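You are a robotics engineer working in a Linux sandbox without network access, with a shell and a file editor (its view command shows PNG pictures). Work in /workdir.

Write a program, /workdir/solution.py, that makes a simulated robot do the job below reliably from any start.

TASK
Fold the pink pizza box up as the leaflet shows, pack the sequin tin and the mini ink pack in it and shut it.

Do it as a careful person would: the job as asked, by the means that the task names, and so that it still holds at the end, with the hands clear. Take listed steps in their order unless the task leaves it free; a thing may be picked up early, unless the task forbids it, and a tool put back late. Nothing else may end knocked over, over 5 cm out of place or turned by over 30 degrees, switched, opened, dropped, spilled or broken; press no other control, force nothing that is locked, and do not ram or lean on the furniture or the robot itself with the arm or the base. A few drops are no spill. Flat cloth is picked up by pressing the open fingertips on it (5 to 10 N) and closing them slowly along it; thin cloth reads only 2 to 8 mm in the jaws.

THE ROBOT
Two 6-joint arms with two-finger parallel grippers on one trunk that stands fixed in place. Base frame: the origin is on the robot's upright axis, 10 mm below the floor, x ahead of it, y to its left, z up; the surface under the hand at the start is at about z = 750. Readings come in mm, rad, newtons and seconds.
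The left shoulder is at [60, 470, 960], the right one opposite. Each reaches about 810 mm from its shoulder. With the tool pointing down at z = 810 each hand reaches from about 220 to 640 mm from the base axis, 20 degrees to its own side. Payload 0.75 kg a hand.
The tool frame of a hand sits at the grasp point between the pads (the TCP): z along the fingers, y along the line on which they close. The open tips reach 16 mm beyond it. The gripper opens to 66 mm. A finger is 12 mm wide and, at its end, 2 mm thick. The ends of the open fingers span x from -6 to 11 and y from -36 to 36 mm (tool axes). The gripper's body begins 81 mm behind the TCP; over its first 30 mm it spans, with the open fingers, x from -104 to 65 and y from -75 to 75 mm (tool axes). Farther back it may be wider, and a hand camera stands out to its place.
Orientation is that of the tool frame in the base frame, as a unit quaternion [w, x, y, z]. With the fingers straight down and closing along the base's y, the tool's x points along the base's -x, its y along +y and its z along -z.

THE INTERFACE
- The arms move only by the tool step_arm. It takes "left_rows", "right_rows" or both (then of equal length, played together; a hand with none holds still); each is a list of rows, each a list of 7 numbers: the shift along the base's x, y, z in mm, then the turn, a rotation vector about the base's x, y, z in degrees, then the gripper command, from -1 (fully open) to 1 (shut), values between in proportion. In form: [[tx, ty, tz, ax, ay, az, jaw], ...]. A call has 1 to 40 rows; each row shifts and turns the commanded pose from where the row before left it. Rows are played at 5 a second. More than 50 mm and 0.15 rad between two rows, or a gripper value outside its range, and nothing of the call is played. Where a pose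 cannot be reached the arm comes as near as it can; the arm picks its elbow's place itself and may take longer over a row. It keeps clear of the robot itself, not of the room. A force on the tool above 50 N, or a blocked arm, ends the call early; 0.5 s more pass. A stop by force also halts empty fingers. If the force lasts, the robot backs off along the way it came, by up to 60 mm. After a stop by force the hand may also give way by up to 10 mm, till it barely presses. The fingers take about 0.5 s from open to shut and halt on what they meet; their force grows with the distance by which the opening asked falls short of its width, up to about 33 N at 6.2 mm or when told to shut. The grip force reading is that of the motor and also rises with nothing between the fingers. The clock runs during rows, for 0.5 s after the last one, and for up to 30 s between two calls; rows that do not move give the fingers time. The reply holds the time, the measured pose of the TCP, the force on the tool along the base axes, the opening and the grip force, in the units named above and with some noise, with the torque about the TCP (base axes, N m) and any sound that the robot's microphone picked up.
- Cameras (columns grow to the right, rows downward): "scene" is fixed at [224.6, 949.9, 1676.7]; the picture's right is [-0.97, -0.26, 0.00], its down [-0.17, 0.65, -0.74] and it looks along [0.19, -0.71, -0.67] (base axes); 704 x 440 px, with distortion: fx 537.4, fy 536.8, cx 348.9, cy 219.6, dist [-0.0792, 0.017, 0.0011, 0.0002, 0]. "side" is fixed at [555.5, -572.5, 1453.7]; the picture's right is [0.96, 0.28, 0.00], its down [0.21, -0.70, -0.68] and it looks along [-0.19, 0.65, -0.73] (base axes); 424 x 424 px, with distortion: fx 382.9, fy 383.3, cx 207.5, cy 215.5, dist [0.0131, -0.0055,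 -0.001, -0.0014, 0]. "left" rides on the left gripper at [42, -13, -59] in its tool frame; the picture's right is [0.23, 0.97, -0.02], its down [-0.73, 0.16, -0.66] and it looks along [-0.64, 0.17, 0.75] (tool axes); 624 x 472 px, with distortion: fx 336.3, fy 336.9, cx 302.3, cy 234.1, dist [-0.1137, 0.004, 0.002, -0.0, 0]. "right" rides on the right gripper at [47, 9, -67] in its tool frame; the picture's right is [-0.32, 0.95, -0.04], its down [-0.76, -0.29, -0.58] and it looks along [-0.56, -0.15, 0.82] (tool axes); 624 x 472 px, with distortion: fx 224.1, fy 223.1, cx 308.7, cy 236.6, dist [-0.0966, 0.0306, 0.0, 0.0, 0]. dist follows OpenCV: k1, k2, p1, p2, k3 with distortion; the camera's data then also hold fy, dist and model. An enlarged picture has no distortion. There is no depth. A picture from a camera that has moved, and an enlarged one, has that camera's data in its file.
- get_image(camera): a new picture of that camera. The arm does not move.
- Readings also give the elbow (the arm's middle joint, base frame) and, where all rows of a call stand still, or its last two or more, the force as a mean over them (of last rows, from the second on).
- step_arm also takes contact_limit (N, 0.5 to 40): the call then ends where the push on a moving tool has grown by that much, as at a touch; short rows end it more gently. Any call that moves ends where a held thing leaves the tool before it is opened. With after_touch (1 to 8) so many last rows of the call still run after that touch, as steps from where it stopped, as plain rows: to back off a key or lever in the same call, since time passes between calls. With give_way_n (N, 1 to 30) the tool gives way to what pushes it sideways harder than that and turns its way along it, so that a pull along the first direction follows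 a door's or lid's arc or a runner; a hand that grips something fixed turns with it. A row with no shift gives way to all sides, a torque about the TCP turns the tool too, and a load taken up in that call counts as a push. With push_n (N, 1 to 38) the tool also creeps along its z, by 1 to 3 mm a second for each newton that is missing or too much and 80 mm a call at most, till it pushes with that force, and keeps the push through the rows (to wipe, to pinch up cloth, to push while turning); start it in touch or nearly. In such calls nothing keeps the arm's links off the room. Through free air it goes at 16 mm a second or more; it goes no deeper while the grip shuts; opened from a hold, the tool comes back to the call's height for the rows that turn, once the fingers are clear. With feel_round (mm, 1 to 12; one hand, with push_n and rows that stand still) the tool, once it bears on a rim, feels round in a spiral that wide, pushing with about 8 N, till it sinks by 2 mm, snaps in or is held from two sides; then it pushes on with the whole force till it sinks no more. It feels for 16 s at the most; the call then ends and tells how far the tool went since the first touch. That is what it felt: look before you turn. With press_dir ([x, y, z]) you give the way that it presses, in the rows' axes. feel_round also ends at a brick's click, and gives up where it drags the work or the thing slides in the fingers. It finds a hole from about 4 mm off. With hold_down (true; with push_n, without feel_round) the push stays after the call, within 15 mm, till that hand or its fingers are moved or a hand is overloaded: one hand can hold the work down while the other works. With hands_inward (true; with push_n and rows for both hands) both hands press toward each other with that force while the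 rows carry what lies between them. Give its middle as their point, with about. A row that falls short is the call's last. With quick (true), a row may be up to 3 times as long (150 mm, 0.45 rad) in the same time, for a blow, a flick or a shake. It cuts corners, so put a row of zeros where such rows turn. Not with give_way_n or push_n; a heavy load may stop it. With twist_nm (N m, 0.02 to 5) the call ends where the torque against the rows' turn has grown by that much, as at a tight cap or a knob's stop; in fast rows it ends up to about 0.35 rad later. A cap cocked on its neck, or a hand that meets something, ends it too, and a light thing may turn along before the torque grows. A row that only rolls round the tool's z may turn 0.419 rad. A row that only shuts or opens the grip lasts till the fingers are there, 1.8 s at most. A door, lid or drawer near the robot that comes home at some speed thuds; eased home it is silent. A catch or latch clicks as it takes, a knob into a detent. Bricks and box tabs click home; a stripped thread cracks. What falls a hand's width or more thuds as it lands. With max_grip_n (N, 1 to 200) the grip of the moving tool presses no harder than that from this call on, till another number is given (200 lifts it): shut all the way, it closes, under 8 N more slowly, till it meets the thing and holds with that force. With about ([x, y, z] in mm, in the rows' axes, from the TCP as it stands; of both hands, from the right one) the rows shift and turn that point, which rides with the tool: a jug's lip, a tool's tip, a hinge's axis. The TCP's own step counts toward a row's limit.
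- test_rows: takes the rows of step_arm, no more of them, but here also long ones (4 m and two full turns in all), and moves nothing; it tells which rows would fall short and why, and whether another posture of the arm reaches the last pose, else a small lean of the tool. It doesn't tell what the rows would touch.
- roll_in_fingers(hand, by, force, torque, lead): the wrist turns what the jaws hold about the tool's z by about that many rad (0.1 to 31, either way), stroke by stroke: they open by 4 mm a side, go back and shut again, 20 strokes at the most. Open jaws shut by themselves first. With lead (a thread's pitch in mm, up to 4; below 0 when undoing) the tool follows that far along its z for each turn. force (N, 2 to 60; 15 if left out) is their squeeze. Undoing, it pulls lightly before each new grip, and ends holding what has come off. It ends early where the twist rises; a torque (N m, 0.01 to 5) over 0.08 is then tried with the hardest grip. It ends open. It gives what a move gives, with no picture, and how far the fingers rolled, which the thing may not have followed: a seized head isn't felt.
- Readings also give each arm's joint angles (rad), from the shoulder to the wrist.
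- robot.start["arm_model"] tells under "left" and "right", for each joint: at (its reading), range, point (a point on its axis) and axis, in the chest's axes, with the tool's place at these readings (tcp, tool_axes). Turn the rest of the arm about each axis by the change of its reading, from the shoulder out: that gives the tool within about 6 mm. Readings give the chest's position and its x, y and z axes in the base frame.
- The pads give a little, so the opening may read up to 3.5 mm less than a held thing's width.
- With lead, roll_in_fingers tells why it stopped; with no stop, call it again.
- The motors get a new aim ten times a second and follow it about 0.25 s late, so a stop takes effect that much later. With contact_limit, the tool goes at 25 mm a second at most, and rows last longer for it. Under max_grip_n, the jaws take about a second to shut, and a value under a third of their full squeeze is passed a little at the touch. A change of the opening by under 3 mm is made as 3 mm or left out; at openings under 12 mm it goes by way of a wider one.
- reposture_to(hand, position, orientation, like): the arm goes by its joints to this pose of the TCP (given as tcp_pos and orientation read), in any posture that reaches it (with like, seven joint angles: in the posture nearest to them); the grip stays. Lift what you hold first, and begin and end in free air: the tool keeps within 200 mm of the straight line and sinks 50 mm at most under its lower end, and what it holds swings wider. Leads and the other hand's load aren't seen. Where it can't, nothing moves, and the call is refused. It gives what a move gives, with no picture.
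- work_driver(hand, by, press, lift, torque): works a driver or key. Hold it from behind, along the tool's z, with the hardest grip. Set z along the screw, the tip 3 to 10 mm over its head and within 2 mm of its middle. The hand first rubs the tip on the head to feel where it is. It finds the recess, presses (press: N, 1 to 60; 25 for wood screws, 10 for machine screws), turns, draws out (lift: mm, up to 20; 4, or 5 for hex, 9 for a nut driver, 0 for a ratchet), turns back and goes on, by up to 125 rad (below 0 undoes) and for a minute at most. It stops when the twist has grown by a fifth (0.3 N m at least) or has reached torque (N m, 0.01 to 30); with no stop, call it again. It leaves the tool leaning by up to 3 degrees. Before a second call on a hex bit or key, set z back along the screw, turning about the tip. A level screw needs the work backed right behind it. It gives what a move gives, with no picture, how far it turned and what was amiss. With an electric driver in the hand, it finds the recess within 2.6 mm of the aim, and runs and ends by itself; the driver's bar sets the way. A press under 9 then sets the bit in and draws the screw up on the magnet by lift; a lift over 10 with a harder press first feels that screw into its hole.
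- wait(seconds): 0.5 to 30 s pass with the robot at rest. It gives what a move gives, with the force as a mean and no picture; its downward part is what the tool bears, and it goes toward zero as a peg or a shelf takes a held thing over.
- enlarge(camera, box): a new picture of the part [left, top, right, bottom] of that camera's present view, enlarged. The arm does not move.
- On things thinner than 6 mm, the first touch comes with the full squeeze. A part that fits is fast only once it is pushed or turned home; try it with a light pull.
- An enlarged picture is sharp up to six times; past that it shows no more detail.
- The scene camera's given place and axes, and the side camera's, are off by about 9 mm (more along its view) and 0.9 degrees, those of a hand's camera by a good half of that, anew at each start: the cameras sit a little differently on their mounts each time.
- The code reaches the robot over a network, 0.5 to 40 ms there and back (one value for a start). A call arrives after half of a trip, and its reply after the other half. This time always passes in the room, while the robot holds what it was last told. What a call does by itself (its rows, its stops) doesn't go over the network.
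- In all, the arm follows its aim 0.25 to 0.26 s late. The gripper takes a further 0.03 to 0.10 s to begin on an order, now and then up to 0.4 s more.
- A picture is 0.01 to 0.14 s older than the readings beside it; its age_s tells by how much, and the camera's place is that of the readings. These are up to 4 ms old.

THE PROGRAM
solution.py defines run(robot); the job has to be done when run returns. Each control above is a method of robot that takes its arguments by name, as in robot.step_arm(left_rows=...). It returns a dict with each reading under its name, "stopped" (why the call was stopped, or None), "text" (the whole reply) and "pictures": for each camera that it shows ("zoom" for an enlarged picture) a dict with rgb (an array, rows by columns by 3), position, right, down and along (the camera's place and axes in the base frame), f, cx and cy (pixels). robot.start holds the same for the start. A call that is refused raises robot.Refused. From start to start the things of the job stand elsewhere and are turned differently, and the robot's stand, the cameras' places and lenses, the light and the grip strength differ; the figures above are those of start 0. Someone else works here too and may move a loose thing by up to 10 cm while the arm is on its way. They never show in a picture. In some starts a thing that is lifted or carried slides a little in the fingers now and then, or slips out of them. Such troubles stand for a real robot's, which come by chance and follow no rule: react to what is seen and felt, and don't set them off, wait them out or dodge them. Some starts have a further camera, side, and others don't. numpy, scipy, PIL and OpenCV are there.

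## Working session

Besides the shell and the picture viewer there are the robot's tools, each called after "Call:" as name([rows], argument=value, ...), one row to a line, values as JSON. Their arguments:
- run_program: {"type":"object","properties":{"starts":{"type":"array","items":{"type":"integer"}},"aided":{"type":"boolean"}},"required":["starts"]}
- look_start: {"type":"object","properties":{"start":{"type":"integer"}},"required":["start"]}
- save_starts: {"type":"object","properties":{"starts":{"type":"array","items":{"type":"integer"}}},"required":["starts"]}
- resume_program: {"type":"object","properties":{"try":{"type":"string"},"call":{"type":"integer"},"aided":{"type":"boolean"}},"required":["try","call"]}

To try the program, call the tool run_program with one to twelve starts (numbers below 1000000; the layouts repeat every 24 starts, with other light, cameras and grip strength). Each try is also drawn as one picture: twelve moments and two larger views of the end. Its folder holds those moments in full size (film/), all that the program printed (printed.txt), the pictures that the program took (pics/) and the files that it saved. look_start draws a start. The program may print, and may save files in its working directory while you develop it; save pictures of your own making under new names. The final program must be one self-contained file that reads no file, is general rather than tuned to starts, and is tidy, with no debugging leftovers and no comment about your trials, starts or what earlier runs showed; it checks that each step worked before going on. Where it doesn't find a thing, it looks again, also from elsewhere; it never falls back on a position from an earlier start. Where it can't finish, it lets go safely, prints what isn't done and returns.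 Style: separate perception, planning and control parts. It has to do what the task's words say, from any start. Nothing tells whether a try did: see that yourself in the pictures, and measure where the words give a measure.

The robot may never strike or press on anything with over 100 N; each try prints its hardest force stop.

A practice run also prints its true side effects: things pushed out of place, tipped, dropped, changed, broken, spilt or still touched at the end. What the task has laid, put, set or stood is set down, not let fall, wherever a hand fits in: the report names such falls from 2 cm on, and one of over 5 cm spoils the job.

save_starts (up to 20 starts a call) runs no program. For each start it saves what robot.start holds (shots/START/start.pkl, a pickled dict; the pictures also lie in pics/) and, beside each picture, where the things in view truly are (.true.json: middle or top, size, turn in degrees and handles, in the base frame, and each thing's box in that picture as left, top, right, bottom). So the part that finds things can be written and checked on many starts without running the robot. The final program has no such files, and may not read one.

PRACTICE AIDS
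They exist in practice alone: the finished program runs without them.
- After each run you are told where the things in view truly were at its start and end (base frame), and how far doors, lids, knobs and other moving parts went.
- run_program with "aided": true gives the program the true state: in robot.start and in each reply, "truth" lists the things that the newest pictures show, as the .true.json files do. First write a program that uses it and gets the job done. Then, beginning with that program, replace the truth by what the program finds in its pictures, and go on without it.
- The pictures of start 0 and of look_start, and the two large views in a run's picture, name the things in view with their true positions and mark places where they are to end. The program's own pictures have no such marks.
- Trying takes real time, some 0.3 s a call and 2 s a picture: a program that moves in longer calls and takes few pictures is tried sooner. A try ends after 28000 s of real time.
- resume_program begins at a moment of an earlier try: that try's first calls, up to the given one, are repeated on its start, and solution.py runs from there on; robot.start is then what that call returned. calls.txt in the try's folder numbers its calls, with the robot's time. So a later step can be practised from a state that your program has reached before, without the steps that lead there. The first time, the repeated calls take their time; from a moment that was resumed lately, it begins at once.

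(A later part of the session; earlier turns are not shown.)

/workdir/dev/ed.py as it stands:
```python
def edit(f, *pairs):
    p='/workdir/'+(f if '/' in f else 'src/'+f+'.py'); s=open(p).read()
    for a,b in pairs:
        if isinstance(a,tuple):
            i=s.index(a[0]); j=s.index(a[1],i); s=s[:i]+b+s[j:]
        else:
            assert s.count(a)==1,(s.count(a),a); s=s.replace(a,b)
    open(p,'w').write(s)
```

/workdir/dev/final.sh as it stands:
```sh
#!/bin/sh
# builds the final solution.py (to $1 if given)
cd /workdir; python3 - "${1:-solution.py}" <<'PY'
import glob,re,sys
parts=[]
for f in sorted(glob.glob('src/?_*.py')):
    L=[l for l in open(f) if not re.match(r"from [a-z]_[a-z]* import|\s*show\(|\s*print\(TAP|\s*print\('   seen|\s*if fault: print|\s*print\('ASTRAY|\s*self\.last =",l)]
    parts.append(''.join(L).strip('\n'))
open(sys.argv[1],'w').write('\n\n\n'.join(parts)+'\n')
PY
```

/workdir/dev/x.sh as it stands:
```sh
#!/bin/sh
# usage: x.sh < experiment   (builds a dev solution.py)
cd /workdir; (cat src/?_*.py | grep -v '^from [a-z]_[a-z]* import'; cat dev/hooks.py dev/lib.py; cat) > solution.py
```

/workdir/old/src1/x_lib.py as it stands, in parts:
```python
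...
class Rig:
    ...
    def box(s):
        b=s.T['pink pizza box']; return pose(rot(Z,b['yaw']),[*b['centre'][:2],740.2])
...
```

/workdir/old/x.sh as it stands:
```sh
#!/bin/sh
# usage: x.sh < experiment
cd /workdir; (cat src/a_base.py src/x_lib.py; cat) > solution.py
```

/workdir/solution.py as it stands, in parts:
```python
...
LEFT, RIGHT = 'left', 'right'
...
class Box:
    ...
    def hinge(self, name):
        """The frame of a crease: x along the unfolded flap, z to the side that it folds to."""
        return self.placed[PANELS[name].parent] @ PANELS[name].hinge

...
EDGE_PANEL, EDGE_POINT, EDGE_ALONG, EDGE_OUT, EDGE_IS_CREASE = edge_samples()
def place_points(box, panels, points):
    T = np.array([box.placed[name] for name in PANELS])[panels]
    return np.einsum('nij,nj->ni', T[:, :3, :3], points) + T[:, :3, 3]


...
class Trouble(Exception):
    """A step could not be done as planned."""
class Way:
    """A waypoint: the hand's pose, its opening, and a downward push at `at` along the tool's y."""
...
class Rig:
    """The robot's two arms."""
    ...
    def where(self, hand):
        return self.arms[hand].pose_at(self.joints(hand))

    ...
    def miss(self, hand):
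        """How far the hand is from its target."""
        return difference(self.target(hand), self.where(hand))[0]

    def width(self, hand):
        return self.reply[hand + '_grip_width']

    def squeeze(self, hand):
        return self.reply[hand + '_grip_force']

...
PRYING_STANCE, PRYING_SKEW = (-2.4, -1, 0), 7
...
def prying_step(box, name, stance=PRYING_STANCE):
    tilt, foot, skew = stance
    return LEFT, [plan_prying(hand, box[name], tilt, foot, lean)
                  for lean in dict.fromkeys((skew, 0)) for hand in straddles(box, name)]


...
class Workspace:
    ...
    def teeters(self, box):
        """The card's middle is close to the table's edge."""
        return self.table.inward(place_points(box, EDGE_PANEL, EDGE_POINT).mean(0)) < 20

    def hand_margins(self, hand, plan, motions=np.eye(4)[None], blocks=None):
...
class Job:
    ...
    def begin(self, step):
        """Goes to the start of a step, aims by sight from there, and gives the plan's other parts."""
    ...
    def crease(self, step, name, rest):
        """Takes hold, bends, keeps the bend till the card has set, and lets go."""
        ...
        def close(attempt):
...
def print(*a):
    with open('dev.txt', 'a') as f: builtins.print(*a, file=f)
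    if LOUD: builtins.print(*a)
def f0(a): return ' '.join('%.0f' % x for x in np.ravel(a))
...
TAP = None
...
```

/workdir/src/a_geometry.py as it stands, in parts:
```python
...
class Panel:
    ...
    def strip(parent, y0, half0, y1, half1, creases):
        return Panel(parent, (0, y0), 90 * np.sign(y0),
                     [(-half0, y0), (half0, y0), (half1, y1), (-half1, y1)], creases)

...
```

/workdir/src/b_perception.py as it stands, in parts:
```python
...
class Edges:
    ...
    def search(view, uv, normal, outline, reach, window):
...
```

```bash
cd /workdir; for s in 271 107 265; do echo == $s; grep "pinch\|^    t" runs/099_start$s/dev.txt | sed 's/ B .*//' | cut -c1-260; done
```

```text
== 271
116 pinch -2.4,-1.0,0 e 2 1 -2 F23 w50.2/8
    t1 A3 49.9/7 e3,2 F15 | t3 A5 49.9/8 e2,2 F13 | t7 A9 49.9/8 e2,3 F13 | t12 A14 49.9/7 e2,3 F13 | t17 A0 46.7/0 e2,7 F14
137 pinch -2.7,-1.9,0 e 2 1 -2 F23 w49.3/5
    t1 A3 49.3/4 e2,2 F14 | t3 A5 49.3/4 e2,2 F12 | t7 A0 47.3/0 e2,3 F14
156 pinch -3.0,-3.4,0 e 4 3 -2 F20 w51.9/1
    t1 A3 51.6/0 e5,3 F14
173 pinch -2.3,-3.4,0 e 2 3 -2 F23 w53.4/5
    t1 A3 53.1/3 e2,3 F14 | t3 A6 53.1/3 e2,3 F14 | t8 A10 52.5/2 e2,4 F15 | t12 A0 51.0/0 e1,5 F14
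193 pinch -2.6,-2.1,0 e 2 3 -3 F24 w51.3/2
    t1 A3 51.3/2 e2,3 F15 | t3 A5 51.3/2 e2,4 F14 | t7 A0 49.9/0 e2,4 F14
212 pinch -2.9,-2.1,0 e 1 4 -1 F21 w51.0/1
    t0 A2 50.8/0 e1,5 F15
229 pinch -3.2,-2.1,0 e 4 3 -2 F22 w49.0/0
    t1 A0 48.4/0 e2,4 F14
246 pinch -2.5,-2.1,0 e 2 3 -2 F23 w51.0/4
    t1 A3 51.0/4 e2,4 F16 | t3 A5 51.0/4 e2,5 F13 | t7 A9 51.0/4 e2,4 F13 | t12 A0 49.0/0 e1,4 F12
266 pinch -2.8,-2.5,0 e 1 3 -2 F21 w52.5/3
    t1 A3 52.2/2 e2,3 F14 | t3 A5 52.2/2 e3,4 F14 | t8 A9 52.2/2 e2,4 F14 | t12 A0 50.5/0 e1,5 F13
    try: main(TAP)
    try: getattr(job, name)(*[globals()[a] for a in args])
== 107
116 pinch -2.4,-1.0,0 e 3 1 -2 F20 w49.6/4
    t1 A3 49.6/4 e3,1 F12 | t4 A6 49.6/3 e3,0 F12 | t8 A10 49.6/4 e4,1 F10 | t12 A12 49.6/2 e4,0 F8 | t17 A0 45.5/0 e1,3 F9
137 pinch -2.7,-2.3,0 e 2 -0 -2 F20 w52.2/5
    t1 A3 52.2/5 e2,0 F14 | t3 A6 52.2/4 e3,0 F13 | t8 A10 51.8/5 e2,0 F12 | t13 A15 51.8/4 e3,1 F8 | t17 A0 47.7/0 e1,2 F9
158 pinch -3.0,-1.8,0 e 3 0 -2 F20 w48.5/1
    t1 A3 48.5/1 e2,1 F14 | t3 A6 48.5/1 e2,0 F13 | t8 A10 48.5/1 e2,1 F9 | t12 A14 48.5/1 e2,2 F8 | t17 A0 45.9/0 e-0,6 F11
179 pinch -3.3,-1.8,0 e 7 1 -1 F21 w46.2/0
193 pinch -2.6,-1.8,0 e 2 -0 -2 F19 w51.1/5
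    t1 A4 51.1/5 e4,0 F14 | t4 A6 51.1/4 e3,1 F13 | t8 A10 51.1/4 e3,0 F11 | t12 A15 50.7/4 e2,1 F10 | t17 A0 46.6/0 e1,1 F10
214 pinch -2.9,-2.1,0 e 4 1 -2 F19 w45.9/0
    t1 A0 44.8/0 e3,1 F12
231 pinch -2.2,-2.1,0 e 2 -0 -2 F19 w52.5/7
    t1 A4 52.5/8 e2,0 F13 | t4 A6 52.5/6 e2,0 F12 | t8 A2 48.1/0 e1,1 F12
250 pinch -2.5,-1.4,0 e 2 1 -2 F19 w53.6/9
    t1 A6 53.6/9 e2,0 F14 | t3 A8 53.6/9 e2,1 F13 | t8 A12 53.3/8 e3,1 F10 | t13 A18 53.3/9 e2,1 F11 | t17 A3 47.7/0 e2,2 F10
271 pinch -2.8,0.1,0 e 4 1 -2 F20 w48.5/3
    t1 A3 48.5/3 e3,1 F11 | t3 A6 48.1/3 e3,1 F11 | t8 A10 48.1/3 e2,2 F10 | t12 A14 48.1/3 e2,3 F9 | t17 A19 48.1/3 e3,2 F8 | t22 A2 44.8/0 e0,5 F9
    try: main(TAP)
    try: getattr(job, name)(*[globals()[a] for a in args])
== 265
116 pinch -2.4,-1.0,0 e 1 -0 -0 F21 w49.0/3
    t1 A3 49.0/4 e2,-0 F18 | t3 A5 49.0/4 e1,1 F14 | t8 A0 46.9/0 e1,-0 F14
135 pinch -2.7,-2.8,0 e 4 1 -0 F23 w53.3/4
    t1 A3 53.2/5 e3,0 F14 | t3 A6 53.2/4 e3,1 F15 | t8 A10 53.1/3 e3,1 F13 | t13 A15 52.9/4 e3,1 F11 | t17 A20 52.6/3 e3,1 F13 | t22 A4 50.5/0 e0,3 F10
157 pinch -3.0,-1.5,0 e 4 0 -0 F22 w50.3/4
    t1 A5 49.8/3 e4,0 F16 | t4 A7 49.8/2 e3,-0 F14 | t8 A11 49.8/2 e3,1 F13 | t12 A16 49.8/3 e4,0 F13 | t17 A21 49.8/3 e3,1 F12 | t22 A26 49.8/2 e4,0 F8 | t27 A30 49.8/2 e4,2 F18 | t32 A34 49.7/3 e5,1 F18 | t36 A39 49.6/2 e4,1 F16 | t41 A44 49.6/1 e4,1 F16
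231 pinch -2.4,-1.0,0 e 7 -1 -0 F24 w49.8/1
257 pinch -1.7,-1.0,0 e 3 -1 -1 F31 w52.1/10
    t1 A2 51.9/10 e3,-1 F32 | t3 A5 51.9/10 e4,-2 F28 | t8 A10 51.9/9 e4,-1 F26 | t12 A14 51.7/8 e4,-2 F24 | t17 A19 51.7/8 e4,-2 F25 | t22 A24 51.4/8 e4,-1 F23 | t27 A6 47.5/0 e2,-2 F22
280 pinch -2.0,-0.6,-0 e 5 -0 -0 F24 w48.7/4
    t1 A2 48.7/4 e5,0 F30 | t3 A5 48.7/4 e5,-1 F23 | t7 A9 48.7/3 e4,-1 F23 | t12 A14 48.6/4 e5,-0 F22 | t17 A19 48.6/4 e5,-1 F23 | t22 A23 48.6/4 e5,-1 F23 | t27 A28 48.4/3 e4,-0 F24 | t31 A33 48.4/3 e4,-1 F23 | t36 A38 48.4/3 e4,-1 F23 | t41 A42 48.4/4 e4,-1
```

```bash
cd /workdir/dev; cat > e100.py <<'E'
STOP = 1
PRYING_SKEW = 0
_move, _pry = Rig.move, Job.pry
CUR = {}
def t_pry(job, name):
    CUR.update(job=job, name=name, n=CUR.get('n', 0) + 1)
    if CUR['n'] > 11: raise Trouble('enough')
    _pry(job, name)
def t_move(rig, hand, *ways, **k):
    if not (len(ways) > 22 and ways[0].push > 20): return _move(rig, hand, *ways, **k)
    job, name = CUR['job'], CUR['name']; H = job.box.hinge(name)[:3, :3]; n = len(ways) - 16; out = []
    b0 = np.array(TAP.T['pink pizza box']['centre']); extra = 0
    for a, b in zip([0, n - 2, *range(n, n + 16, 2)], [n - 2, *range(n, n + 18, 2)]):
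        _move(rig, hand, *[Way(w.T, w.jaw, w.push + extra * (a < n + 10), w.at, w.speed, 0.9 if a < n + 10 else 6) for w in ways[a:b]]); z = H.T @ rig.where(hand)[:3, 2]
        if not a: extra = np.clip(34 - np.linalg.norm(rig.reply['left_force']), 0, 13)
        out.append('t%.0f A%.0f %.1f/%.0f e%s F%.0f' % (np.degrees(np.arctan2(z[0], -z[2])), TAP.T[name]['now'], rig.width(hand), rig.squeeze(hand), f0((rig.miss(hand) - (TAP.T['pink pizza box']['centre'] - b0)) @ H[:, :2]).replace(' ', ','), rig.reply['left_force'][2]))
        if rig.squeeze(hand) < 1: break
    print('    x%.0f' % extra, ' | '.join(out[-3:]))
    if ways[b:]: _move(rig, hand, *ways[b:])
Rig.move, Job.pry = t_move, t_pry
E
./x.sh < e100.py; python3 -c "
exec(open('/workdir/solution.py').read())"
```

```text
(no output)
```

Call:
run_program(starts=[271,107], aided=true)

```text
start 271: the program ran to its end; ended at 628 s after 406 calls; force stops 3, the hardest at 51 N; side effects: none; picture: runs/100_start271/film.png
truly, at the start (base frame, mm): pink pizza box middle [365.0, 43.0, 741.0], turned -3.0 degrees; sequin tin middle [318.0, -362.0, 756.0], turned -56.0 degrees; pink pizza box inside top [365.0, 45.0, 742.0], turned -3.0 degrees; mini ink pack middle [277.0, -282.0, 756.0], turned 89.0 degrees; pink pizza box left front ear middle [253.0, -42.0, 741.0], turned to -0.0 degrees (shut 90.0, open 0.0); pink pizza box left side middle [258.0, 50.0, 741.0], turned to -0.0 degrees (shut 90.0, open 0.0); pink pizza box front wall middle [359.0, -47.0, 741.0], turned to -0.0 degrees (shut 90.0, open 0.0); pink pizza box wall top middle [358.0, -76.0, 741.0], turned to -0.0 degrees (shut 90.0, open 0.0); pink pizza box inner wall middle [356.0, -103.0, 741.0], turned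 to 0.0 degrees (shut 90.0, open 0.0); pink pizza box left back ear middle [263.0, 139.0, 741.0], turned to 0.0 degrees (shut 90.0, open 0.0); pink pizza box back wall middle [370.0, 134.0, 741.0], turned to -0.0 degrees (shut 90.0, open 0.0); pink pizza box right front ear middle [466.0, -54.0, 741.0], turned to -0.0 degrees (shut 90.0, open 0.0); pink pizza box right side middle [471.0, 37.0, 741.0], turned to -0.0 degrees (shut 90.0, open 0.0); pink pizza box right back ear middle [476.0, 127.0, 741.0], turned to 0.0 degrees (shut 90.0, open 0.0); pink pizza box left lid wing middle [278.0, 230.0, 741.0], turned to 0.0 degrees (shut 90.0, open 0.0); pink pizza box lid middle [375.0, 221.0, 741.0], turned to 0.0 degrees (shut 90.0, open 0.0)
truly, at the end (base frame, mm): pink pizza box middle [435.0, 197.0, 741.0], turned 4.0 degrees; sequin tin middle [318.0, -362.0, 756.0], turned -56.0 degrees; pink pizza box inside top [435.0, 198.0, 742.0], turned 4.0 degrees; mini ink pack middle [277.0, -282.0, 756.0], turned 89.0 degrees; small project board middle [292.0, -316.0, 744.0], turned 12.0 degrees; pink pizza box lid middle [425.0, 375.0, 741.0], turned to 0.1 degrees (shut 90.0, open 0.0); pink pizza box right back ear middle [517.0, 292.0, 766.0], turned to -0.5 degrees (shut 90.0, open 0.0); pink pizza box left lid wing middle [327.0, 372.0, 741.0], turned to 0.6 degrees (shut 90.0, open 0.0); pink pizza box back wall middle [430.0, 288.0, 741.0], turned to -0.1 degrees (shut 90.0, open 0.0); pink pizza box lid flap middle [420.0, 457.0, 741.0], turned to 0.2 degrees (shut 90.0, open 0.0); pink pizza box right lid wing middle [521.0, 384.0, 741.0], turned to 0.2 degrees (shut 90.0, open 0.0); pink pizza box left back ear middle [323.0, 281.0, 741.0], turned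 to 0.3 degrees (shut 90.0, open 0.0); pink pizza box right side middle [522.0, 203.0, 766.0], turned to 76.8 degrees (shut 90.0, open 0.0); pink pizza box left side middle [329.0, 191.0, 741.0], turned to 0.0 degrees (shut 90.0, open 0.0); grey tub middle [605.0, -394.0, 780.0], turned -99.0 degrees; tea towel middle [607.0, -412.0, 767.0], its own corners [[589.0, -368.0, 745.0], [698.0, -390.0, 751.0], [709.0, -454.0, 824.0], [507.0, -512.0, 752.0]], 23% lying open
truly, parts that move: pink pizza box left front ear turns from 90 (shut) to 0 (open) degrees: -0 at the start, -0 to 0.4 on the way, 0.4 at the end; pink pizza box left side turns from 90 (shut) to 0 (open) degrees: -0 at the start, -0 to 1 on the way, 0 at the end; pink pizza box front wall turns from 90 (shut) to 0 (open) degrees: -0 at the start, -0 to 0.4 on the way, 0.4 at the end; pink pizza box wall top turns from 90 (shut) to 0 (open) degrees: -0 at the start, -0 to -0 on the way, 0 at the end; pink pizza box inner wall turns from 90 (shut) to 0 (open) degrees: 0 at the start, 0 to 0 on the way, 0 at the end; pink pizza box left back ear turns from 90 (shut) to 0 (open) degrees: 0 at the start, 0 to 0.3 on the way, 0.3 at the end; pink pizza box back wall turns from 90 (shut) to 0 (open) degrees: -0 at the start, -0.1 to 0.4 on the way, -0.1 at the end; pink pizza box right front ear turns from 90 (shut) to 0 (open) degrees: -0 at the start, -0.5 to 0.1 on the way, -0.4 at the end
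FAILED fold_side_walls enough

start 107: the program ran to its end; ended at 626 s after 406 calls; force stops 3, the hardest at 55 N; side effects: none; picture: runs/100_start107/film.png
truly, at the start (base frame, mm): pink pizza box middle [389.0, 116.0, 734.0], turned -20.0 degrees; sequin tin middle [299.0, -220.0, 750.0], turned 43.0 degrees; pink pizza box inside top [389.0, 117.0, 735.0], turned -20.0 degrees; mini ink pack middle [403.0, -251.0, 750.0], turned -15.0 degrees; pink pizza box left side middle [288.0, 152.0, 734.0], turned to -0.0 degrees (shut 90.0, open 0.0); pink pizza box left back ear middle [319.0, 237.0, 734.0], turned to 0.0 degrees (shut 90.0, open 0.0); pink pizza box left front ear middle [257.0, 66.0, 734.0], turned to -0.0 degrees (shut 90.0, open 0.0); pink pizza box back wall middle [419.0, 201.0, 734.0], turned to -0.0 degrees (shut 90.0, open 0.0); pink pizza box front wall middle [358.0, 30.0, 734.0], turned to -0.0 degrees (shut 90.0, open 0.0); pink pizza box wall top middle [348.0, 4.0, 734.0], turned to -0.0 degrees (shut 90.0, open 0.0); small project board middle [349.0, -252.0, 737.0], turned -116.0 degrees; pink pizza box inner wall middle [339.0, -23.0, 734.0], turned to 0.0 degrees (shut 90.0, open 0.0); pink pizza box left lid wing middle [359.0, 319.0, 734.0], turned to 0.0 degrees (shut 90.0, open 0.0); pink pizza box right side middle [489.0, 79.0, 734.0], turned to -0.0 degrees (shut 90.0, open 0.0); pink pizza box lid middle [449.0, 283.0, 734.0], turned to 0.0 degrees (shut 90.0, open 0.0); pink pizza box right back ear middle [520.0, 164.0, 734.0], turned to 0.0 degrees (shut 90.0, open 0.0)
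truly, at the end (base frame, mm): pink pizza box middle [436.0, 204.0, 734.0], turned 11.0 degrees; sequin tin middle [299.0, -220.0, 750.0], turned 43.0 degrees; pink pizza box inside top [435.0, 205.0, 735.0], turned 11.0 degrees; mini ink pack middle [403.0, -251.0, 750.0], turned -15.0 degrees; small project board middle [349.0, -252.0, 737.0], turned -116.0 degrees; pink pizza box lid middle [401.0, 378.0, 734.0], turned to -0.0 degrees (shut 90.0, open 0.0); pink pizza box left lid wing middle [305.0, 362.0, 734.0], turned to 0.4 degrees (shut 90.0, open 0.0); pink pizza box right back ear middle [502.0, 309.0, 759.0], turned to 0.0 degrees (shut 90.0, open 0.0); pink pizza box back wall middle [418.0, 293.0, 734.0], turned to -0.0 degrees (shut 90.0, open 0.0); pink pizza box lid flap middle [384.0, 459.0, 734.0], turned to 0.1 degrees (shut 90.0, open 0.0); pink pizza box left back ear middle [313.0, 271.0, 734.0], turned to 0.4 degrees (shut 90.0, open 0.0); pink pizza box right lid wing middle [495.0, 401.0, 734.0], turned to 0.6 degrees (shut 90.0, open 0.0); pink pizza box right side middle [520.0, 221.0, 760.0], turned to 79.0 degrees (shut 90.0, open 0.0); pink pizza box left side middle [331.0, 183.0, 734.0], turned to 0.0 degrees (shut 90.0, open 0.0); grey tub middle [621.0, -311.0, 773.0], turned -97.0 degrees; tea towel middle [624.0, -329.0, 760.0], its own corners [[605.0, -285.0, 738.0], [714.0, -303.0, 744.0], [728.0, -366.0, 817.0], [527.0, -432.0, 745.0]], 23% lying open
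truly, parts that move: pink pizza box left side turns from 90 (shut) to 0 (open) degrees: -0 at the start, -0 to 0.3 on the way, 0 at the end; pink pizza box left back ear turns from 90 (shut) to 0 (open) degrees: 0 at the start, 0 to 0.4 on the way, 0.4 at the end; pink pizza box left front ear turns from 90 (shut) to 0 (open) degrees: -0 at the start, -0 to 1 on the way, 1 at the end; pink pizza box back wall turns from 90 (shut) to 0 (open) degrees: -0 at the start, -0.2 to 0.1 on the way, -0 at the end; pink pizza box front wall turns from 90 (shut) to 0 (open) degrees: -0 at the start, -0 to 0.6 on the way, 0.1 at the end; pink pizza box wall top turns from 90 (shut) to 0 (open) degrees: -0 at the start, -0 to 0.4 on the way, 0.3 at the end; pink pizza box inner wall turns from 90 (shut) to 0 (open) degrees: 0 at the start, 0 to 0.1 on the way, 0.1 at the end; pink pizza box left lid wing turns from 90 (shut) to 0 (open) degrees: 0 at the start, 0 to 0.4 on the way, 0.4 at the end
FAILED fold_side_walls enough
```

```bash
cd /workdir; for s in 271 107; do echo == $s; grep "pinch\|^    x\|FAULT.*force" runs/100_start$s/dev.txt | sed 's/ B .*//' | cut -c1-200; done
```

```text
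== 271
116 pinch -2.4,-1.0,0 e 2 2 -2 F22 w51.3/3
FAULT 118 stopped in row 4 (left hand): the force on the tool passed its limit at 50 N (the readings
137 pinch -2.4,-1.0,0 e 3 1 -2 F24 w50.5/7
    x10 t32 A34 49.3/6 e3,3 F13 | t37 A38 49.3/6 e3,3 F22 | t42 A10 45.5/0 e2,1 F18
164 pinch -2.7,-1.7,0 e 3 2 -1 F24 w49.0/5
FAULT 166 stopped in row 4 (left hand): the force on the tool passed its limit at 51 N (the readings
199 pinch -2.7,-1.7,0 e 1 1 -2 F17 w48.1/6
FAULT 201 stopped in row 4 (left hand): the force on the tool passed its limit at 50 N (the readings
260 pinch -2.4,-1.0,0 e 5 -2 -1 F28 w48.4/2
274 pinch -1.7,-1.0,0 e 7 -2 -1 F27 w47.3/6
    x8 t1 A0 45.5/0 e5,-2 F25
291 pinch -2.0,-3.9,-0 e 4 -3 -1 F26 w49.6/1
305 pinch -1.3,-3.9,-0 e 5 -3 -2 F26 w49.0/0
319 pinch -1.0,-3.9,-0 e 5 -3 -1 F27 w49.9/1
333 pinch -1.0,-3.9,-0 e 6 -4 -1 F24 w48.4/0
347 pinch -1.0,-3.9,-0 e 5 -2 -1 F28 w49.6/0
== 107
116 pinch -2.4,-1.0,0 e 3 0 -1 F21 w48.8/4
FAULT 118 stopped in row 4 (left hand): the force on the tool passed its limit at 55 N (the readings
137 pinch -2.4,-1.0,0 e 2 0 -1 F20 w53.3/9
    x12 t8 A11 52.9/8 e3,1 F19 | t13 A16 52.5/8 e2,2 F18 | t17 A2 46.2/0 e0,2 F18
158 pinch -2.7,0.3,0 e 2 0 -1 F20 w49.6/6
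FAULT 160 stopped in row 4 (left hand): the force on the tool passed its limit at 53 N (the readings
179 pinch -2.7,0.3,0 e 2 0 -1 F22 w49.6/5
    x13 t17 A19 48.5/5 e2,4 F17 | t22 A24 48.5/5 e3,4 F16 | t26 A3 42.9/0 e-1,7 F18
202 pinch -3.0,-1.0,0 e 3 0 -0 F18 w47.7/1
    x13 t2 A4 47.4/1 e4,1 F15
219 pinch -2.3,-1.0,0 e 3 1 -1 F18 w52.5/10
FAULT 221 stopped in row 3 (left hand): the force on the tool passed its limit at 55 N (the readings
240 pinch -2.3,-1.0,0 e 1 -0 -1 F20 w50.3/9
    x13 t32 A42 48.8/7 e1,3 F11 | t36 A46 48.8/5 e1,3 F18 | t41 A51 48.5/10 e1,4 F21
308 pinch -2.4,-1.0,0 e 2 -1 -1 F29 w47.7/1
    x9 t1 A0 47.0/0 e2,-1 F24
325 pinch -2.7,-1.0,0 e 5 -0 -0 F32 w47.0/0
339 pinch -2.0,-1.0,0 e 2 -0 -0 F25 w48.8/3
    x8 t1 A0 47.4/0 e1,-1 F24
356 pinch -2.3,-1.0,0 e 3 -1 -0 F25 w48.5/2
    x6 t1 A0 47.4/0 e2,-1 F26
```

```bash
cd /workdir; cp src_092/*.py src/; cd dev; python3 - <<'E'
from ed import edit
edit('d_planning',
("PRYING_STANCE = -2.4, -1\n", "PRYING_STANCE = -2.4, -1, 2\n"),
("def plan_prying(hand, angle, start_tilt, foot, push=24, squeeze=4.8, inward=2, tilt=42):", "def plan_prying(hand, angle, start_tilt, foot, inward, push=24, squeeze=4.8, tilt=42):"),
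("0.5, 1.4, 3, *np.linspace(5, tilt, 16))]", "*np.arange(0.5, 27, 0.9), *np.linspace(28, tilt, 7))]"),
("    def hand_margins(self, hand, plan,", "    def teeters(self, box):\n        \"\"\"The card's middle is close to the table's edge.\"\"\"\n        return self.table.inward(place_points(box, EDGE_PANEL, EDGE_POINT).mean(0)) < 20\n\n    def hand_margins(self, hand, plan,"),
)
edit('e_job',
("""        For a next attempt, the stance is changed so that both fingertips will bear, the inner one at the crease.
        \"\"\"
        rig, outward = self.rig, self.box.hinge(name)[:3, 0]
        tilt, foot = self.stances.get(name, PRYING_STANCE)
        touch, *parts = self.begin(prying_step(self.box, name, (tilt, foot)))
""", """        For a next attempt, the stance is changed so that both fingertips will bear, the inner one at the crease,
        and so that the hand will not drift outward as they close.
        \"\"\"
        if self.space.teeters(self.box):
            raise Trouble('the card would slide off the table')
        rig, outward = self.rig, self.box.hinge(name)[:3, 0]
        tilt, foot, inward = stance = self.stances.get(name, PRYING_STANCE)
        touch, *parts = self.begin(prying_step(self.box, name, stance))
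"""),
("'pinch %.1f,%.1f' % (tilt, foot)", "'pinch %.1f,%.1f,%.1f' % stance"),
("        held_back = rig.miss(LEFT) @ outward if rig.squeeze(LEFT) < 3 else 0\n", "        drift = rig.miss(LEFT) @ outward - inward\n        held_back = drift if rig.squeeze(LEFT) < 3 else 0\n"),
("        self.stances[name] = np.clip(tilt + (0.7 if held_back > 2.8 else -0.3), -3.3, -1), foot\n        if held_back < 4:\n",
 "        tilt = np.clip(tilt + (0.7 if held_back > 0.8 else -0.3), -3.3, -1)\n        self.stances[name] = tilt, foot, np.clip(inward + drift - 0.5, 2, 9)\n        if held_back < 2:\n"))
E
printf 'STOP = 3\n' | ./x.sh; python3 -c "
exec(open('/workdir/solution.py').read())"
```

```text
(no output)
```

Call:
run_program(starts=[271,107,265], aided=true)

```text
start 271: the program ran to its end; ended at 913 s after 548 calls; force stops 1, the hardest at 50 N; side effects: none; picture: runs/101_start271/film.png
truly, at the start (base frame, mm): pink pizza box middle [365.0, 43.0, 741.0], turned -3.0 degrees; sequin tin middle [318.0, -362.0, 756.0], turned -56.0 degrees; pink pizza box inside top [365.0, 45.0, 742.0], turned -3.0 degrees; mini ink pack middle [277.0, -282.0, 756.0], turned 89.0 degrees; pink pizza box left front ear middle [253.0, -42.0, 741.0], turned to -0.0 degrees (shut 90.0, open 0.0); pink pizza box left side middle [258.0, 50.0, 741.0], turned to -0.0 degrees (shut 90.0, open 0.0); pink pizza box front wall middle [359.0, -47.0, 741.0], turned to -0.0 degrees (shut 90.0, open 0.0); pink pizza box wall top middle [358.0, -76.0, 741.0], turned to -0.0 degrees (shut 90.0, open 0.0); pink pizza box inner wall middle [356.0, -103.0, 741.0], turned to 0.0 degrees (shut 90.0, open 0.0); pink pizza box left back ear middle [263.0, 139.0, 741.0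], turned to 0.0 degrees (shut 90.0, open 0.0); pink pizza box back wall middle [370.0, 134.0, 741.0], turned to -0.0 degrees (shut 90.0, open 0.0); pink pizza box right front ear middle [466.0, -54.0, 741.0], turned to -0.0 degrees (shut 90.0, open 0.0); pink pizza box right side middle [471.0, 37.0, 741.0], turned to -0.0 degrees (shut 90.0, open 0.0); pink pizza box right back ear middle [476.0, 127.0, 741.0], turned to 0.0 degrees (shut 90.0, open 0.0); pink pizza box left lid wing middle [278.0, 230.0, 741.0], turned to 0.0 degrees (shut 90.0, open 0.0); pink pizza box lid middle [375.0, 221.0, 741.0], turned to 0.0 degrees (shut 90.0, open 0.0)
truly, at the end (base frame, mm): pink pizza box middle [431.0, 196.0, 741.0], turned 9.0 degrees; sequin tin middle [318.0, -362.0, 756.0], turned -56.0 degrees; pink pizza box inside top [431.0, 197.0, 742.0], turned 9.0 degrees; mini ink pack middle [277.0, -282.0, 756.0], turned 89.0 degrees; small project board middle [292.0, -316.0, 744.0], turned 12.0 degrees; pink pizza box lid middle [404.0, 372.0, 741.0], turned to -0.0 degrees (shut 90.0, open 0.0); pink pizza box right back ear middle [505.0, 298.0, 765.0], turned to 0.0 degrees (shut 90.0, open 0.0); pink pizza box lid flap middle [392.0, 454.0, 741.0], turned to 0.2 degrees (shut 90.0, open 0.0); pink pizza box back wall middle [417.0, 286.0, 741.0], turned to 0.0 degrees (shut 90.0, open 0.0); pink pizza box left lid wing middle [308.0, 360.0, 741.0], turned to 0.0 degrees (shut 90.0, open 0.0); pink pizza box right lid wing middle [500.0, 390.0, 741.0], turned to 0.0 degrees (shut 90.0, open 0.0); pink pizza box left back ear middle [312.0, 269.0, 741.0], turned to 0.1 degrees (shut 90.0, open 0.0); pink pizza box right side middle [519.0, 209.0, 766.0], turned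 to 71.8 degrees (shut 90.0, open 0.0); pink pizza box left side middle [325.0, 180.0, 741.0], turned to 0.0 degrees (shut 90.0, open 0.0); grey tub middle [605.0, -394.0, 780.0], turned -99.0 degrees; tea towel middle [607.0, -412.0, 767.0], its own corners [[589.0, -368.0, 745.0], [698.0, -390.0, 751.0], [709.0, -454.0, 824.0], [507.0, -512.0, 752.0]], 23% lying open
truly, parts that move: pink pizza box left front ear turns from 90 (shut) to 0 (open) degrees: -0 at the start, -0 to 0.5 on the way, 0.5 at the end; pink pizza box left side turns from 90 (shut) to 0 (open) degrees: -0 at the start, -0 to 1.3 on the way, 0 at the end; pink pizza box front wall turns from 90 (shut) to 0 (open) degrees: -0 at the start, -0 to 0.5 on the way, 0.4 at the end; pink pizza box wall top turns from 90 (shut) to 0 (open) degrees: -0 at the start, -0 to 0.1 on the way, 0.1 at the end; pink pizza box inner wall turns from 90 (shut) to 0 (open) degrees: 0 at the start, 0 to 0.1 on the way, 0.1 at the end; pink pizza box left back ear turns from 90 (shut) to 0 (open) degrees: 0 at the start, 0 to 0.1 on the way, 0.1 at the end; pink pizza box back wall turns from 90 (shut) to 0 (open) degrees: -0 at the start, -0.3 to 0.2 on the way, 0 at the end; pink pizza box right front ear turns from 90 (shut) to 0 (open) degrees: -0 at the start, -0.7 to -0 on the way, -0.7 at the end
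FAILED fold_side_walls the left side does not stay up

start 107: the program ran to its end; ended at 725 s after 422 calls; force stops 0; side effects: none; picture: runs/101_start107/film.png
truly, at the start (base frame, mm): pink pizza box middle [389.0, 116.0, 734.0], turned -20.0 degrees; sequin tin middle [299.0, -220.0, 750.0], turned 43.0 degrees; pink pizza box inside top [389.0, 117.0, 735.0], turned -20.0 degrees; mini ink pack middle [403.0, -251.0, 750.0], turned -15.0 degrees; pink pizza box left side middle [288.0, 152.0, 734.0], turned to -0.0 degrees (shut 90.0, open 0.0); pink pizza box left back ear middle [319.0, 237.0, 734.0], turned to 0.0 degrees (shut 90.0, open 0.0); pink pizza box left front ear middle [257.0, 66.0, 734.0], turned to -0.0 degrees (shut 90.0, open 0.0); pink pizza box back wall middle [419.0, 201.0, 734.0], turned to -0.0 degrees (shut 90.0, open 0.0); pink pizza box front wall middle [358.0, 30.0, 734.0], turned to -0.0 degrees (shut 90.0, open 0.0); pink pizza box wall top middle [348.0, 4.0, 734.0], turned to -0.0 degrees (shut 90.0, open 0.0); small project board middle [349.0, -252.0, 737.0], turned -116.0 degrees; pink pizza box inner wall middle [339.0, -23.0, 734.0], turned to 0.0 degrees (shut 90.0, open 0.0); pink pizza box left lid wing middle [359.0, 319.0, 734.0], turned to 0.0 degrees (shut 90.0, open 0.0); pink pizza box right side middle [489.0, 79.0, 734.0], turned to -0.0 degrees (shut 90.0, open 0.0); pink pizza box lid middle [449.0, 283.0, 734.0], turned to 0.0 degrees (shut 90.0, open 0.0); pink pizza box right back ear middle [520.0, 164.0, 734.0], turned to 0.0 degrees (shut 90.0, open 0.0)
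truly, at the end (base frame, mm): pink pizza box middle [218.0, 303.0, 734.0], turned 9.0 degrees; sequin tin middle [299.0, -220.0, 750.0], turned 43.0 degrees; pink pizza box inside top [218.0, 304.0, 735.0], turned 9.0 degrees; mini ink pack middle [403.0, -251.0, 750.0], turned -15.0 degrees; small project board middle [349.0, -252.0, 737.0], turned -116.0 degrees; pink pizza box right back ear middle [309.0, 409.0, 734.0], turned to 0.5 degrees (shut 90.0, open 0.0); pink pizza box right lid wing middle [285.0, 497.0, 734.0], turned to 0.0 degrees (shut 90.0, open 0.0); pink pizza box right side middle [324.0, 320.0, 734.0], turned to 0.0 degrees (shut 90.0, open 0.0); pink pizza box back wall middle [204.0, 392.0, 734.0], turned to 0.0 degrees (shut 90.0, open 0.0); pink pizza box lid middle [190.0, 478.0, 734.0], turned to -0.0 degrees (shut 90.0, open 0.0); pink pizza box right front ear middle [338.0, 230.0, 734.0], turned to 0.1 degrees (shut 90.0, open 0.0); pink pizza box lid flap middle [177.0, 560.0, 734.0], turned to 0.0 degrees (shut 90.0, open 0.0); grey tub middle [621.0, -311.0, 773.0], turned -97.0 degrees; tea towel middle [624.0, -329.0, 760.0], its own corners [[605.0, -285.0, 738.0], [714.0, -303.0, 744.0], [728.0, -366.0, 817.0], [527.0, -432.0, 745.0]], 23% lying open; teal dotty washi roll middle [350.0, -568.0, 741.0], turned -101.0 degrees; pink pizza box front wall middle [233.0, 213.0, 734.0], turned to 0.1 degrees (shut 90.0, open 0.0)
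truly, parts that move: pink pizza box left side turns from 90 (shut) to 0 (open) degrees: -0 at the start, -0 to -0 on the way, -0 at the end; pink pizza box left back ear turns from 90 (shut) to 0 (open) degrees: 0 at the start, 0 to 0 on the way, -0 at the end; pink pizza box left front ear turns from 90 (shut) to 0 (open) degrees: -0 at the start, -0 to -0 on the way, -0 at the end; pink pizza box back wall turns from 90 (shut) to 0 (open) degrees: -0 at the start, -0 to -0 on the way, 0 at the end; pink pizza box front wall turns from 90 (shut) to 0 (open) degrees: -0 at the start, -0 to 0.1 on the way, 0.1 at the end; pink pizza box wall top turns from 90 (shut) to 0 (open) degrees: -0 at the start, -0 to -0 on the way, 0 at the end; pink pizza box inner wall turns from 90 (shut) to 0 (open) degrees: 0 at the start, 0 to 0 on the way, 0 at the end; pink pizza box left lid wing turns from 90 (shut) to 0 (open) degrees: 0 at the start, 0 to 0.1 on the way, 0.1 at the end
FAILED fold_side_walls the card would slide off the table

start 265: the program ran to its end; ended at 1213 s after 615 calls; force stops 0; side effects: none; picture: runs/101_start265/film.png
truly, at the start (base frame, mm): pink pizza box middle [386.0, 236.0, 748.0], turned 30.0 degrees; sequin tin middle [458.0, -25.0, 764.0], turned 148.0 degrees; pink pizza box inside top [386.0, 237.0, 749.0], turned 30.0 degrees; mini ink pack middle [357.0, -21.0, 765.0], turned 96.0 degrees; small project board middle [395.0, -15.0, 752.0], turned 92.0 degrees; pizza box leaflet middle [625.0, 348.0, 880.0], turned -79.0 degrees; pink pizza box right back ear middle [433.0, 367.0, 748.0], turned to -0.0 degrees (shut 90.0, open 0.0); pink pizza box left front ear middle [340.0, 103.0, 748.0],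 turned to -0.0 degrees (shut 90.0, open 0.0); pink pizza box right side middle [479.0, 290.0, 748.0], turned to -0.0 degrees (shut 90.0, open 0.0); pink pizza box right lid wing middle [379.0, 441.0, 748.0], turned to -0.0 degrees (shut 90.0, open 0.0); pink pizza box back wall middle [340.0, 314.0, 748.0], turned to 0.0 degrees (shut 90.0, open 0.0); pink pizza box lid middle [297.0, 389.0, 748.0], turned to -0.0 degrees (shut 90.0, open 0.0); pink pizza box inner wall middle [460.0, 109.0, 748.0], turned to -0.0 degrees (shut 90.0, open 0.0); pink pizza box wall top middle [446.0, 133.0, 748.0], turned to -0.0 degrees (shut 90.0, open 0.0); pink pizza box right front ear middle [524.0, 210.0, 748.0], turned to -0.0 degrees (shut 90.0, open 0.0); pink pizza box front wall middle [432.0, 157.0, 748.0], turned to 0.0 degrees (shut 90.0, open 0.0)
truly, at the end (base frame, mm): pink pizza box middle [320.0, 301.0, 748.0], turned -4.0 degrees; sequin tin middle [455.0, -32.0, 763.0], turned 146.0 degrees; pink pizza box inside top [320.0, 302.0, 749.0], turned -4.0 degrees; mini ink pack middle [354.0, -24.0, 764.0], turned 94.0 degrees; purple dotty washi roll middle [410.0, -336.0, 754.0], turned -27.0 degrees; pink pizza box right lid wing middle [428.0, 475.0, 748.0], turned to 1.0 degrees (shut 90.0, open 0.0); pink pizza box right back ear middle [383.0, 361.0, 779.0], turned to 85.7 degrees (shut 90.0, open 0.0); pink pizza box lid middle [331.0, 478.0, 748.0], turned to -0.0 degrees (shut 90.0, open 0.0); pink pizza box lid flap middle [337.0, 561.0, 748.0], turned to 0.1 degrees (shut 90.0, open 0.0); teal dotty washi roll middle [508.0, -385.0, 754.0], turned -120.0 degrees; pink pizza box left back ear middle [266.0, 368.0, 778.0], turned to 86.8 degrees (shut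 90.0, open 0.0); pink pizza box back wall middle [326.0, 391.0, 748.0], turned to 0.0 degrees (shut 90.0, open 0.0); pink pizza box left lid wing middle [234.0, 488.0, 748.0], turned to 0.4 degrees (shut 90.0, open 0.0); small project board middle [393.0, -20.0, 751.0], turned 90.0 degrees; pink pizza box right side middle [406.0, 295.0, 773.0], turned to 78.5 degrees (shut 90.0, open 0.0); pizza box leaflet middle [627.0, 349.0, 880.0], turned -78.0 degrees
truly, parts that move: pink pizza box right back ear turns from 90 (shut) to 0 (open) degrees: -0 at the start, -0 to 144.5 on the way, 85.7 at the end; pink pizza box left front ear turns from 90 (shut) to 0 (open) degrees: -0 at the start, -0.6 to 144.9 on the way, 85.3 at the end; pink pizza box right side turns from 90 (shut) to 0 (open) degrees: -0 at the start, -0 to 136.2 on the way, 78.5 at the end; pink pizza box right lid wing turns from 90 (shut) to 0 (open) degrees: -0 at the start, -0.1 to 1.2 on the way, 1 at the end; pink pizza box back wall turns from 90 (shut) to 0 (open) degrees: 0 at the start, -1.1 to 0.4 on the way, 0 at the end; pink pizza box lid turns from 90 (shut) to 0 (open) degrees: -0 at the start, -0.1 to 0.2 on the way, -0 at the end; pink pizza box inner wall turns from 90 (shut) to 0 (open) degrees: -0 at the start, -3.7 to 39.6 on the way, 7.8 at the end; pink pizza box wall top turns from 90 (shut) to 0 (open) degrees: -0 at the start, -4.6 to 7.4 on the way, 1.1 at the end
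DONE
```

```bash
cd /workdir; cat > dev/pries.py <<'E'
"""pries.py RUNGLOB: one short entry per pry attempt"""
import sys,glob,re
for d in sorted(glob.glob('/workdir/runs/'+sys.argv[1])):
    print('==',d.split('/')[-1],end='')
    for l in open(d+'/dev.txt'):
        m=re.search(r'pinch (\S+) e (\S+) .* w(\S+)',l)
        if m: print('\n  ' if m[1].startswith('-2.4,-1.0,2.0') else ' |',m[1],'e'+m[2],m[3],end='')
        m=re.search(r'peak .* w\S+/(\d+) B \S+ \S+ \S+(.*)',l)
        if m: print(' >'+m[1],*re.findall(r'(?:RS|LS|IW)\d+',m[2])[:1],end='')
        if 'Trying' in l or 'FAILED' in l: print(' ['+l.strip()[:70]+']',end='')
    print()
E
python3 dev/pries.py '101_*'
```

```text
== 101_start107
   -2.4,-1.0,2.0 e3 52.5/7 >0 | -2.7,-0.3,2.5 e4 51.4/7 >0 | -3.0,-0.4,3.8 e6 50.0/2 | -2.3,-0.4,5.8 e6 52.2/4 >0 | -2.6,0.1,5.3 e4 50.7/5 >0 | -2.9,-0.4,3.7 e3 51.4/2 >0 | -3.2,-0.4,2.4 e6 52.5/4 >0 | -3.3,0.3,5.4 e2 50.3/2 >0 | -3.3,0.3,2.0 e4 51.1/2 >0 | -2.6,0.3,3.4 e4 53.3/9 >0 | -2.9,1.5,3.3 e1 49.6/2 >0 | -3.2,1.5,2.0 e4 52.2/4 >0 [Trying again: the card would slide off the table] [Trying again: the card would slide off the table] [Trying again: the card would slide off the table] [Trying again: the card would slide off the table] [Trying again: the card would slide off the table] [FAILED fold_side_walls the card would slide off the table]
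== 101_start265
   -2.4,-1.0,2.0 e2 52.4/13 >0 | -2.7,-0.4,2.0 e3 51.9/5 >0 RS3 | -3.0,-0.1,2.7 e5 46.3/1 | -2.3,-0.1,4.7 e6 52.6/10 >0 RS18
   -2.4,-1.0,2.0 e5 50.5/7 >0 | -2.7,-1.7,4.6 e8 49.8/2 | -2.0,-1.7,7.8 e8 48.9/4 >0 | -2.3,-3.5,8.0 e11 49.7/0 | -1.6,-3.5,9.0 e9 54.2/10 >8 LS46
   -2.4,-1.0,2.0 e5 48.7/4 >0 | -2.7,-1.5,4.5 e7 45.4/0 | -2.0,-1.5,6.6 e7 50.5/13 >0 | -2.3,-0.7,6.4 e7 49.1/13 >0 IW3 | -2.6,-0.9,6.3 e10 45.9/4 >0 LS83 | -2.9,-3.4,9.0 e10 48.3/3 >5 IW38
== 101_start271
   -2.4,-1.0,2.0 e2 49.6/6 >0 | -2.7,-2.3,2.0 e2 51.3/3 >0 | -3.0,-2.5,2.0 e3 50.8/0 >0 | -2.3,-2.5,2.8 e2 51.0/4 >0 RS7 | -2.6,-2.8,2.0 e2 52.8/4 >0 RS52
   -2.4,-1.0,2.0 e6 47.3/1 | -1.7,-1.0,5.7 e7 45.2/0 >0 | -1.0,-1.0,6.9 e7 46.4/4 >0 | -1.3,-4.6,6.9 e9 49.0/0 | -1.0,-4.6,8.5 e12 49.0/0 | -1.0,-4.6,9.0 e13 47.3/0 | -1.0,-4.6,9.0 e11 47.3/0 | -1.0,-4.6,9.0 e12 48.1/0 | -1.0,-4.6,9.0 e11 48.4/0 | -1.0,-4.6,9.0 e11 48.7/0 | -1.0,-4.6,9.0 e14 47.8/0 | -1.0,-4.6,9.0 e14 46.1/0 | -1.0,-4.6,9.0 e12 47.3/0 | -1.0,-4.6,9.0 e13 47.6/0 | -1.0,-4.6,9.0 e13 48.1/0 | -1.0,-4.6,9.0 e12 46.4/0 [Trying again: stopped in row 13 (left hand): the force on the tool pas] | -1.0,-4.6,9.0 e11 51.3/3 >0 [FAILED fold_side_walls the left side does not stay up]
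```

```bash
cd /workdir; cp src_092/*.py src/; cd dev; python3 - <<'E'
from ed import edit
edit('d_planning',
("    def hand_margins(self, hand, plan,", "    def teeters(self, box):\n        \"\"\"The card's middle is close to the table's edge.\"\"\"\n        return self.table.inward(place_points(box, EDGE_PANEL, EDGE_POINT).mean(0)) < 20\n\n    def hand_margins(self, hand, plan,"))
edit('e_job',
("        rig, outward = self.rig, self.box.hinge(name)[:3, 0]\n", "        if self.space.teeters(self.box):\n            raise Trouble('the card would slide off the table')\n        rig, outward = self.rig, self.box.hinge(name)[:3, 0]\n"))
E
./final.sh /tmp/final.py; python3 lint.py; ./final.sh; cd ..; diff solution.py runs/092_start270/solution.py; python3 -c "exec(open('solution.py').read())"; cp -r src src_102
```

```text
unused ['run', '__getitem__']
undefined set()
long []
["print('Trying again:', trouble)", "print(f'Stopped: {trouble}. Not done: ' + '; '.join(name for name, _ in stages[number:]) + '.')", "print('The box is folded, packed and shut.')"]
1761,1764d1760
<     def teeters(self, box):
<         """The card's middle is close to the table's edge."""
<         return self.table.inward(place_points(box, EDGE_PANEL, EDGE_POINT).mean(0)) < 20
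< 
2120,2121d2115
<         if self.space.teeters(self.box):
<             raise Trouble('the card would slide off the table')
```

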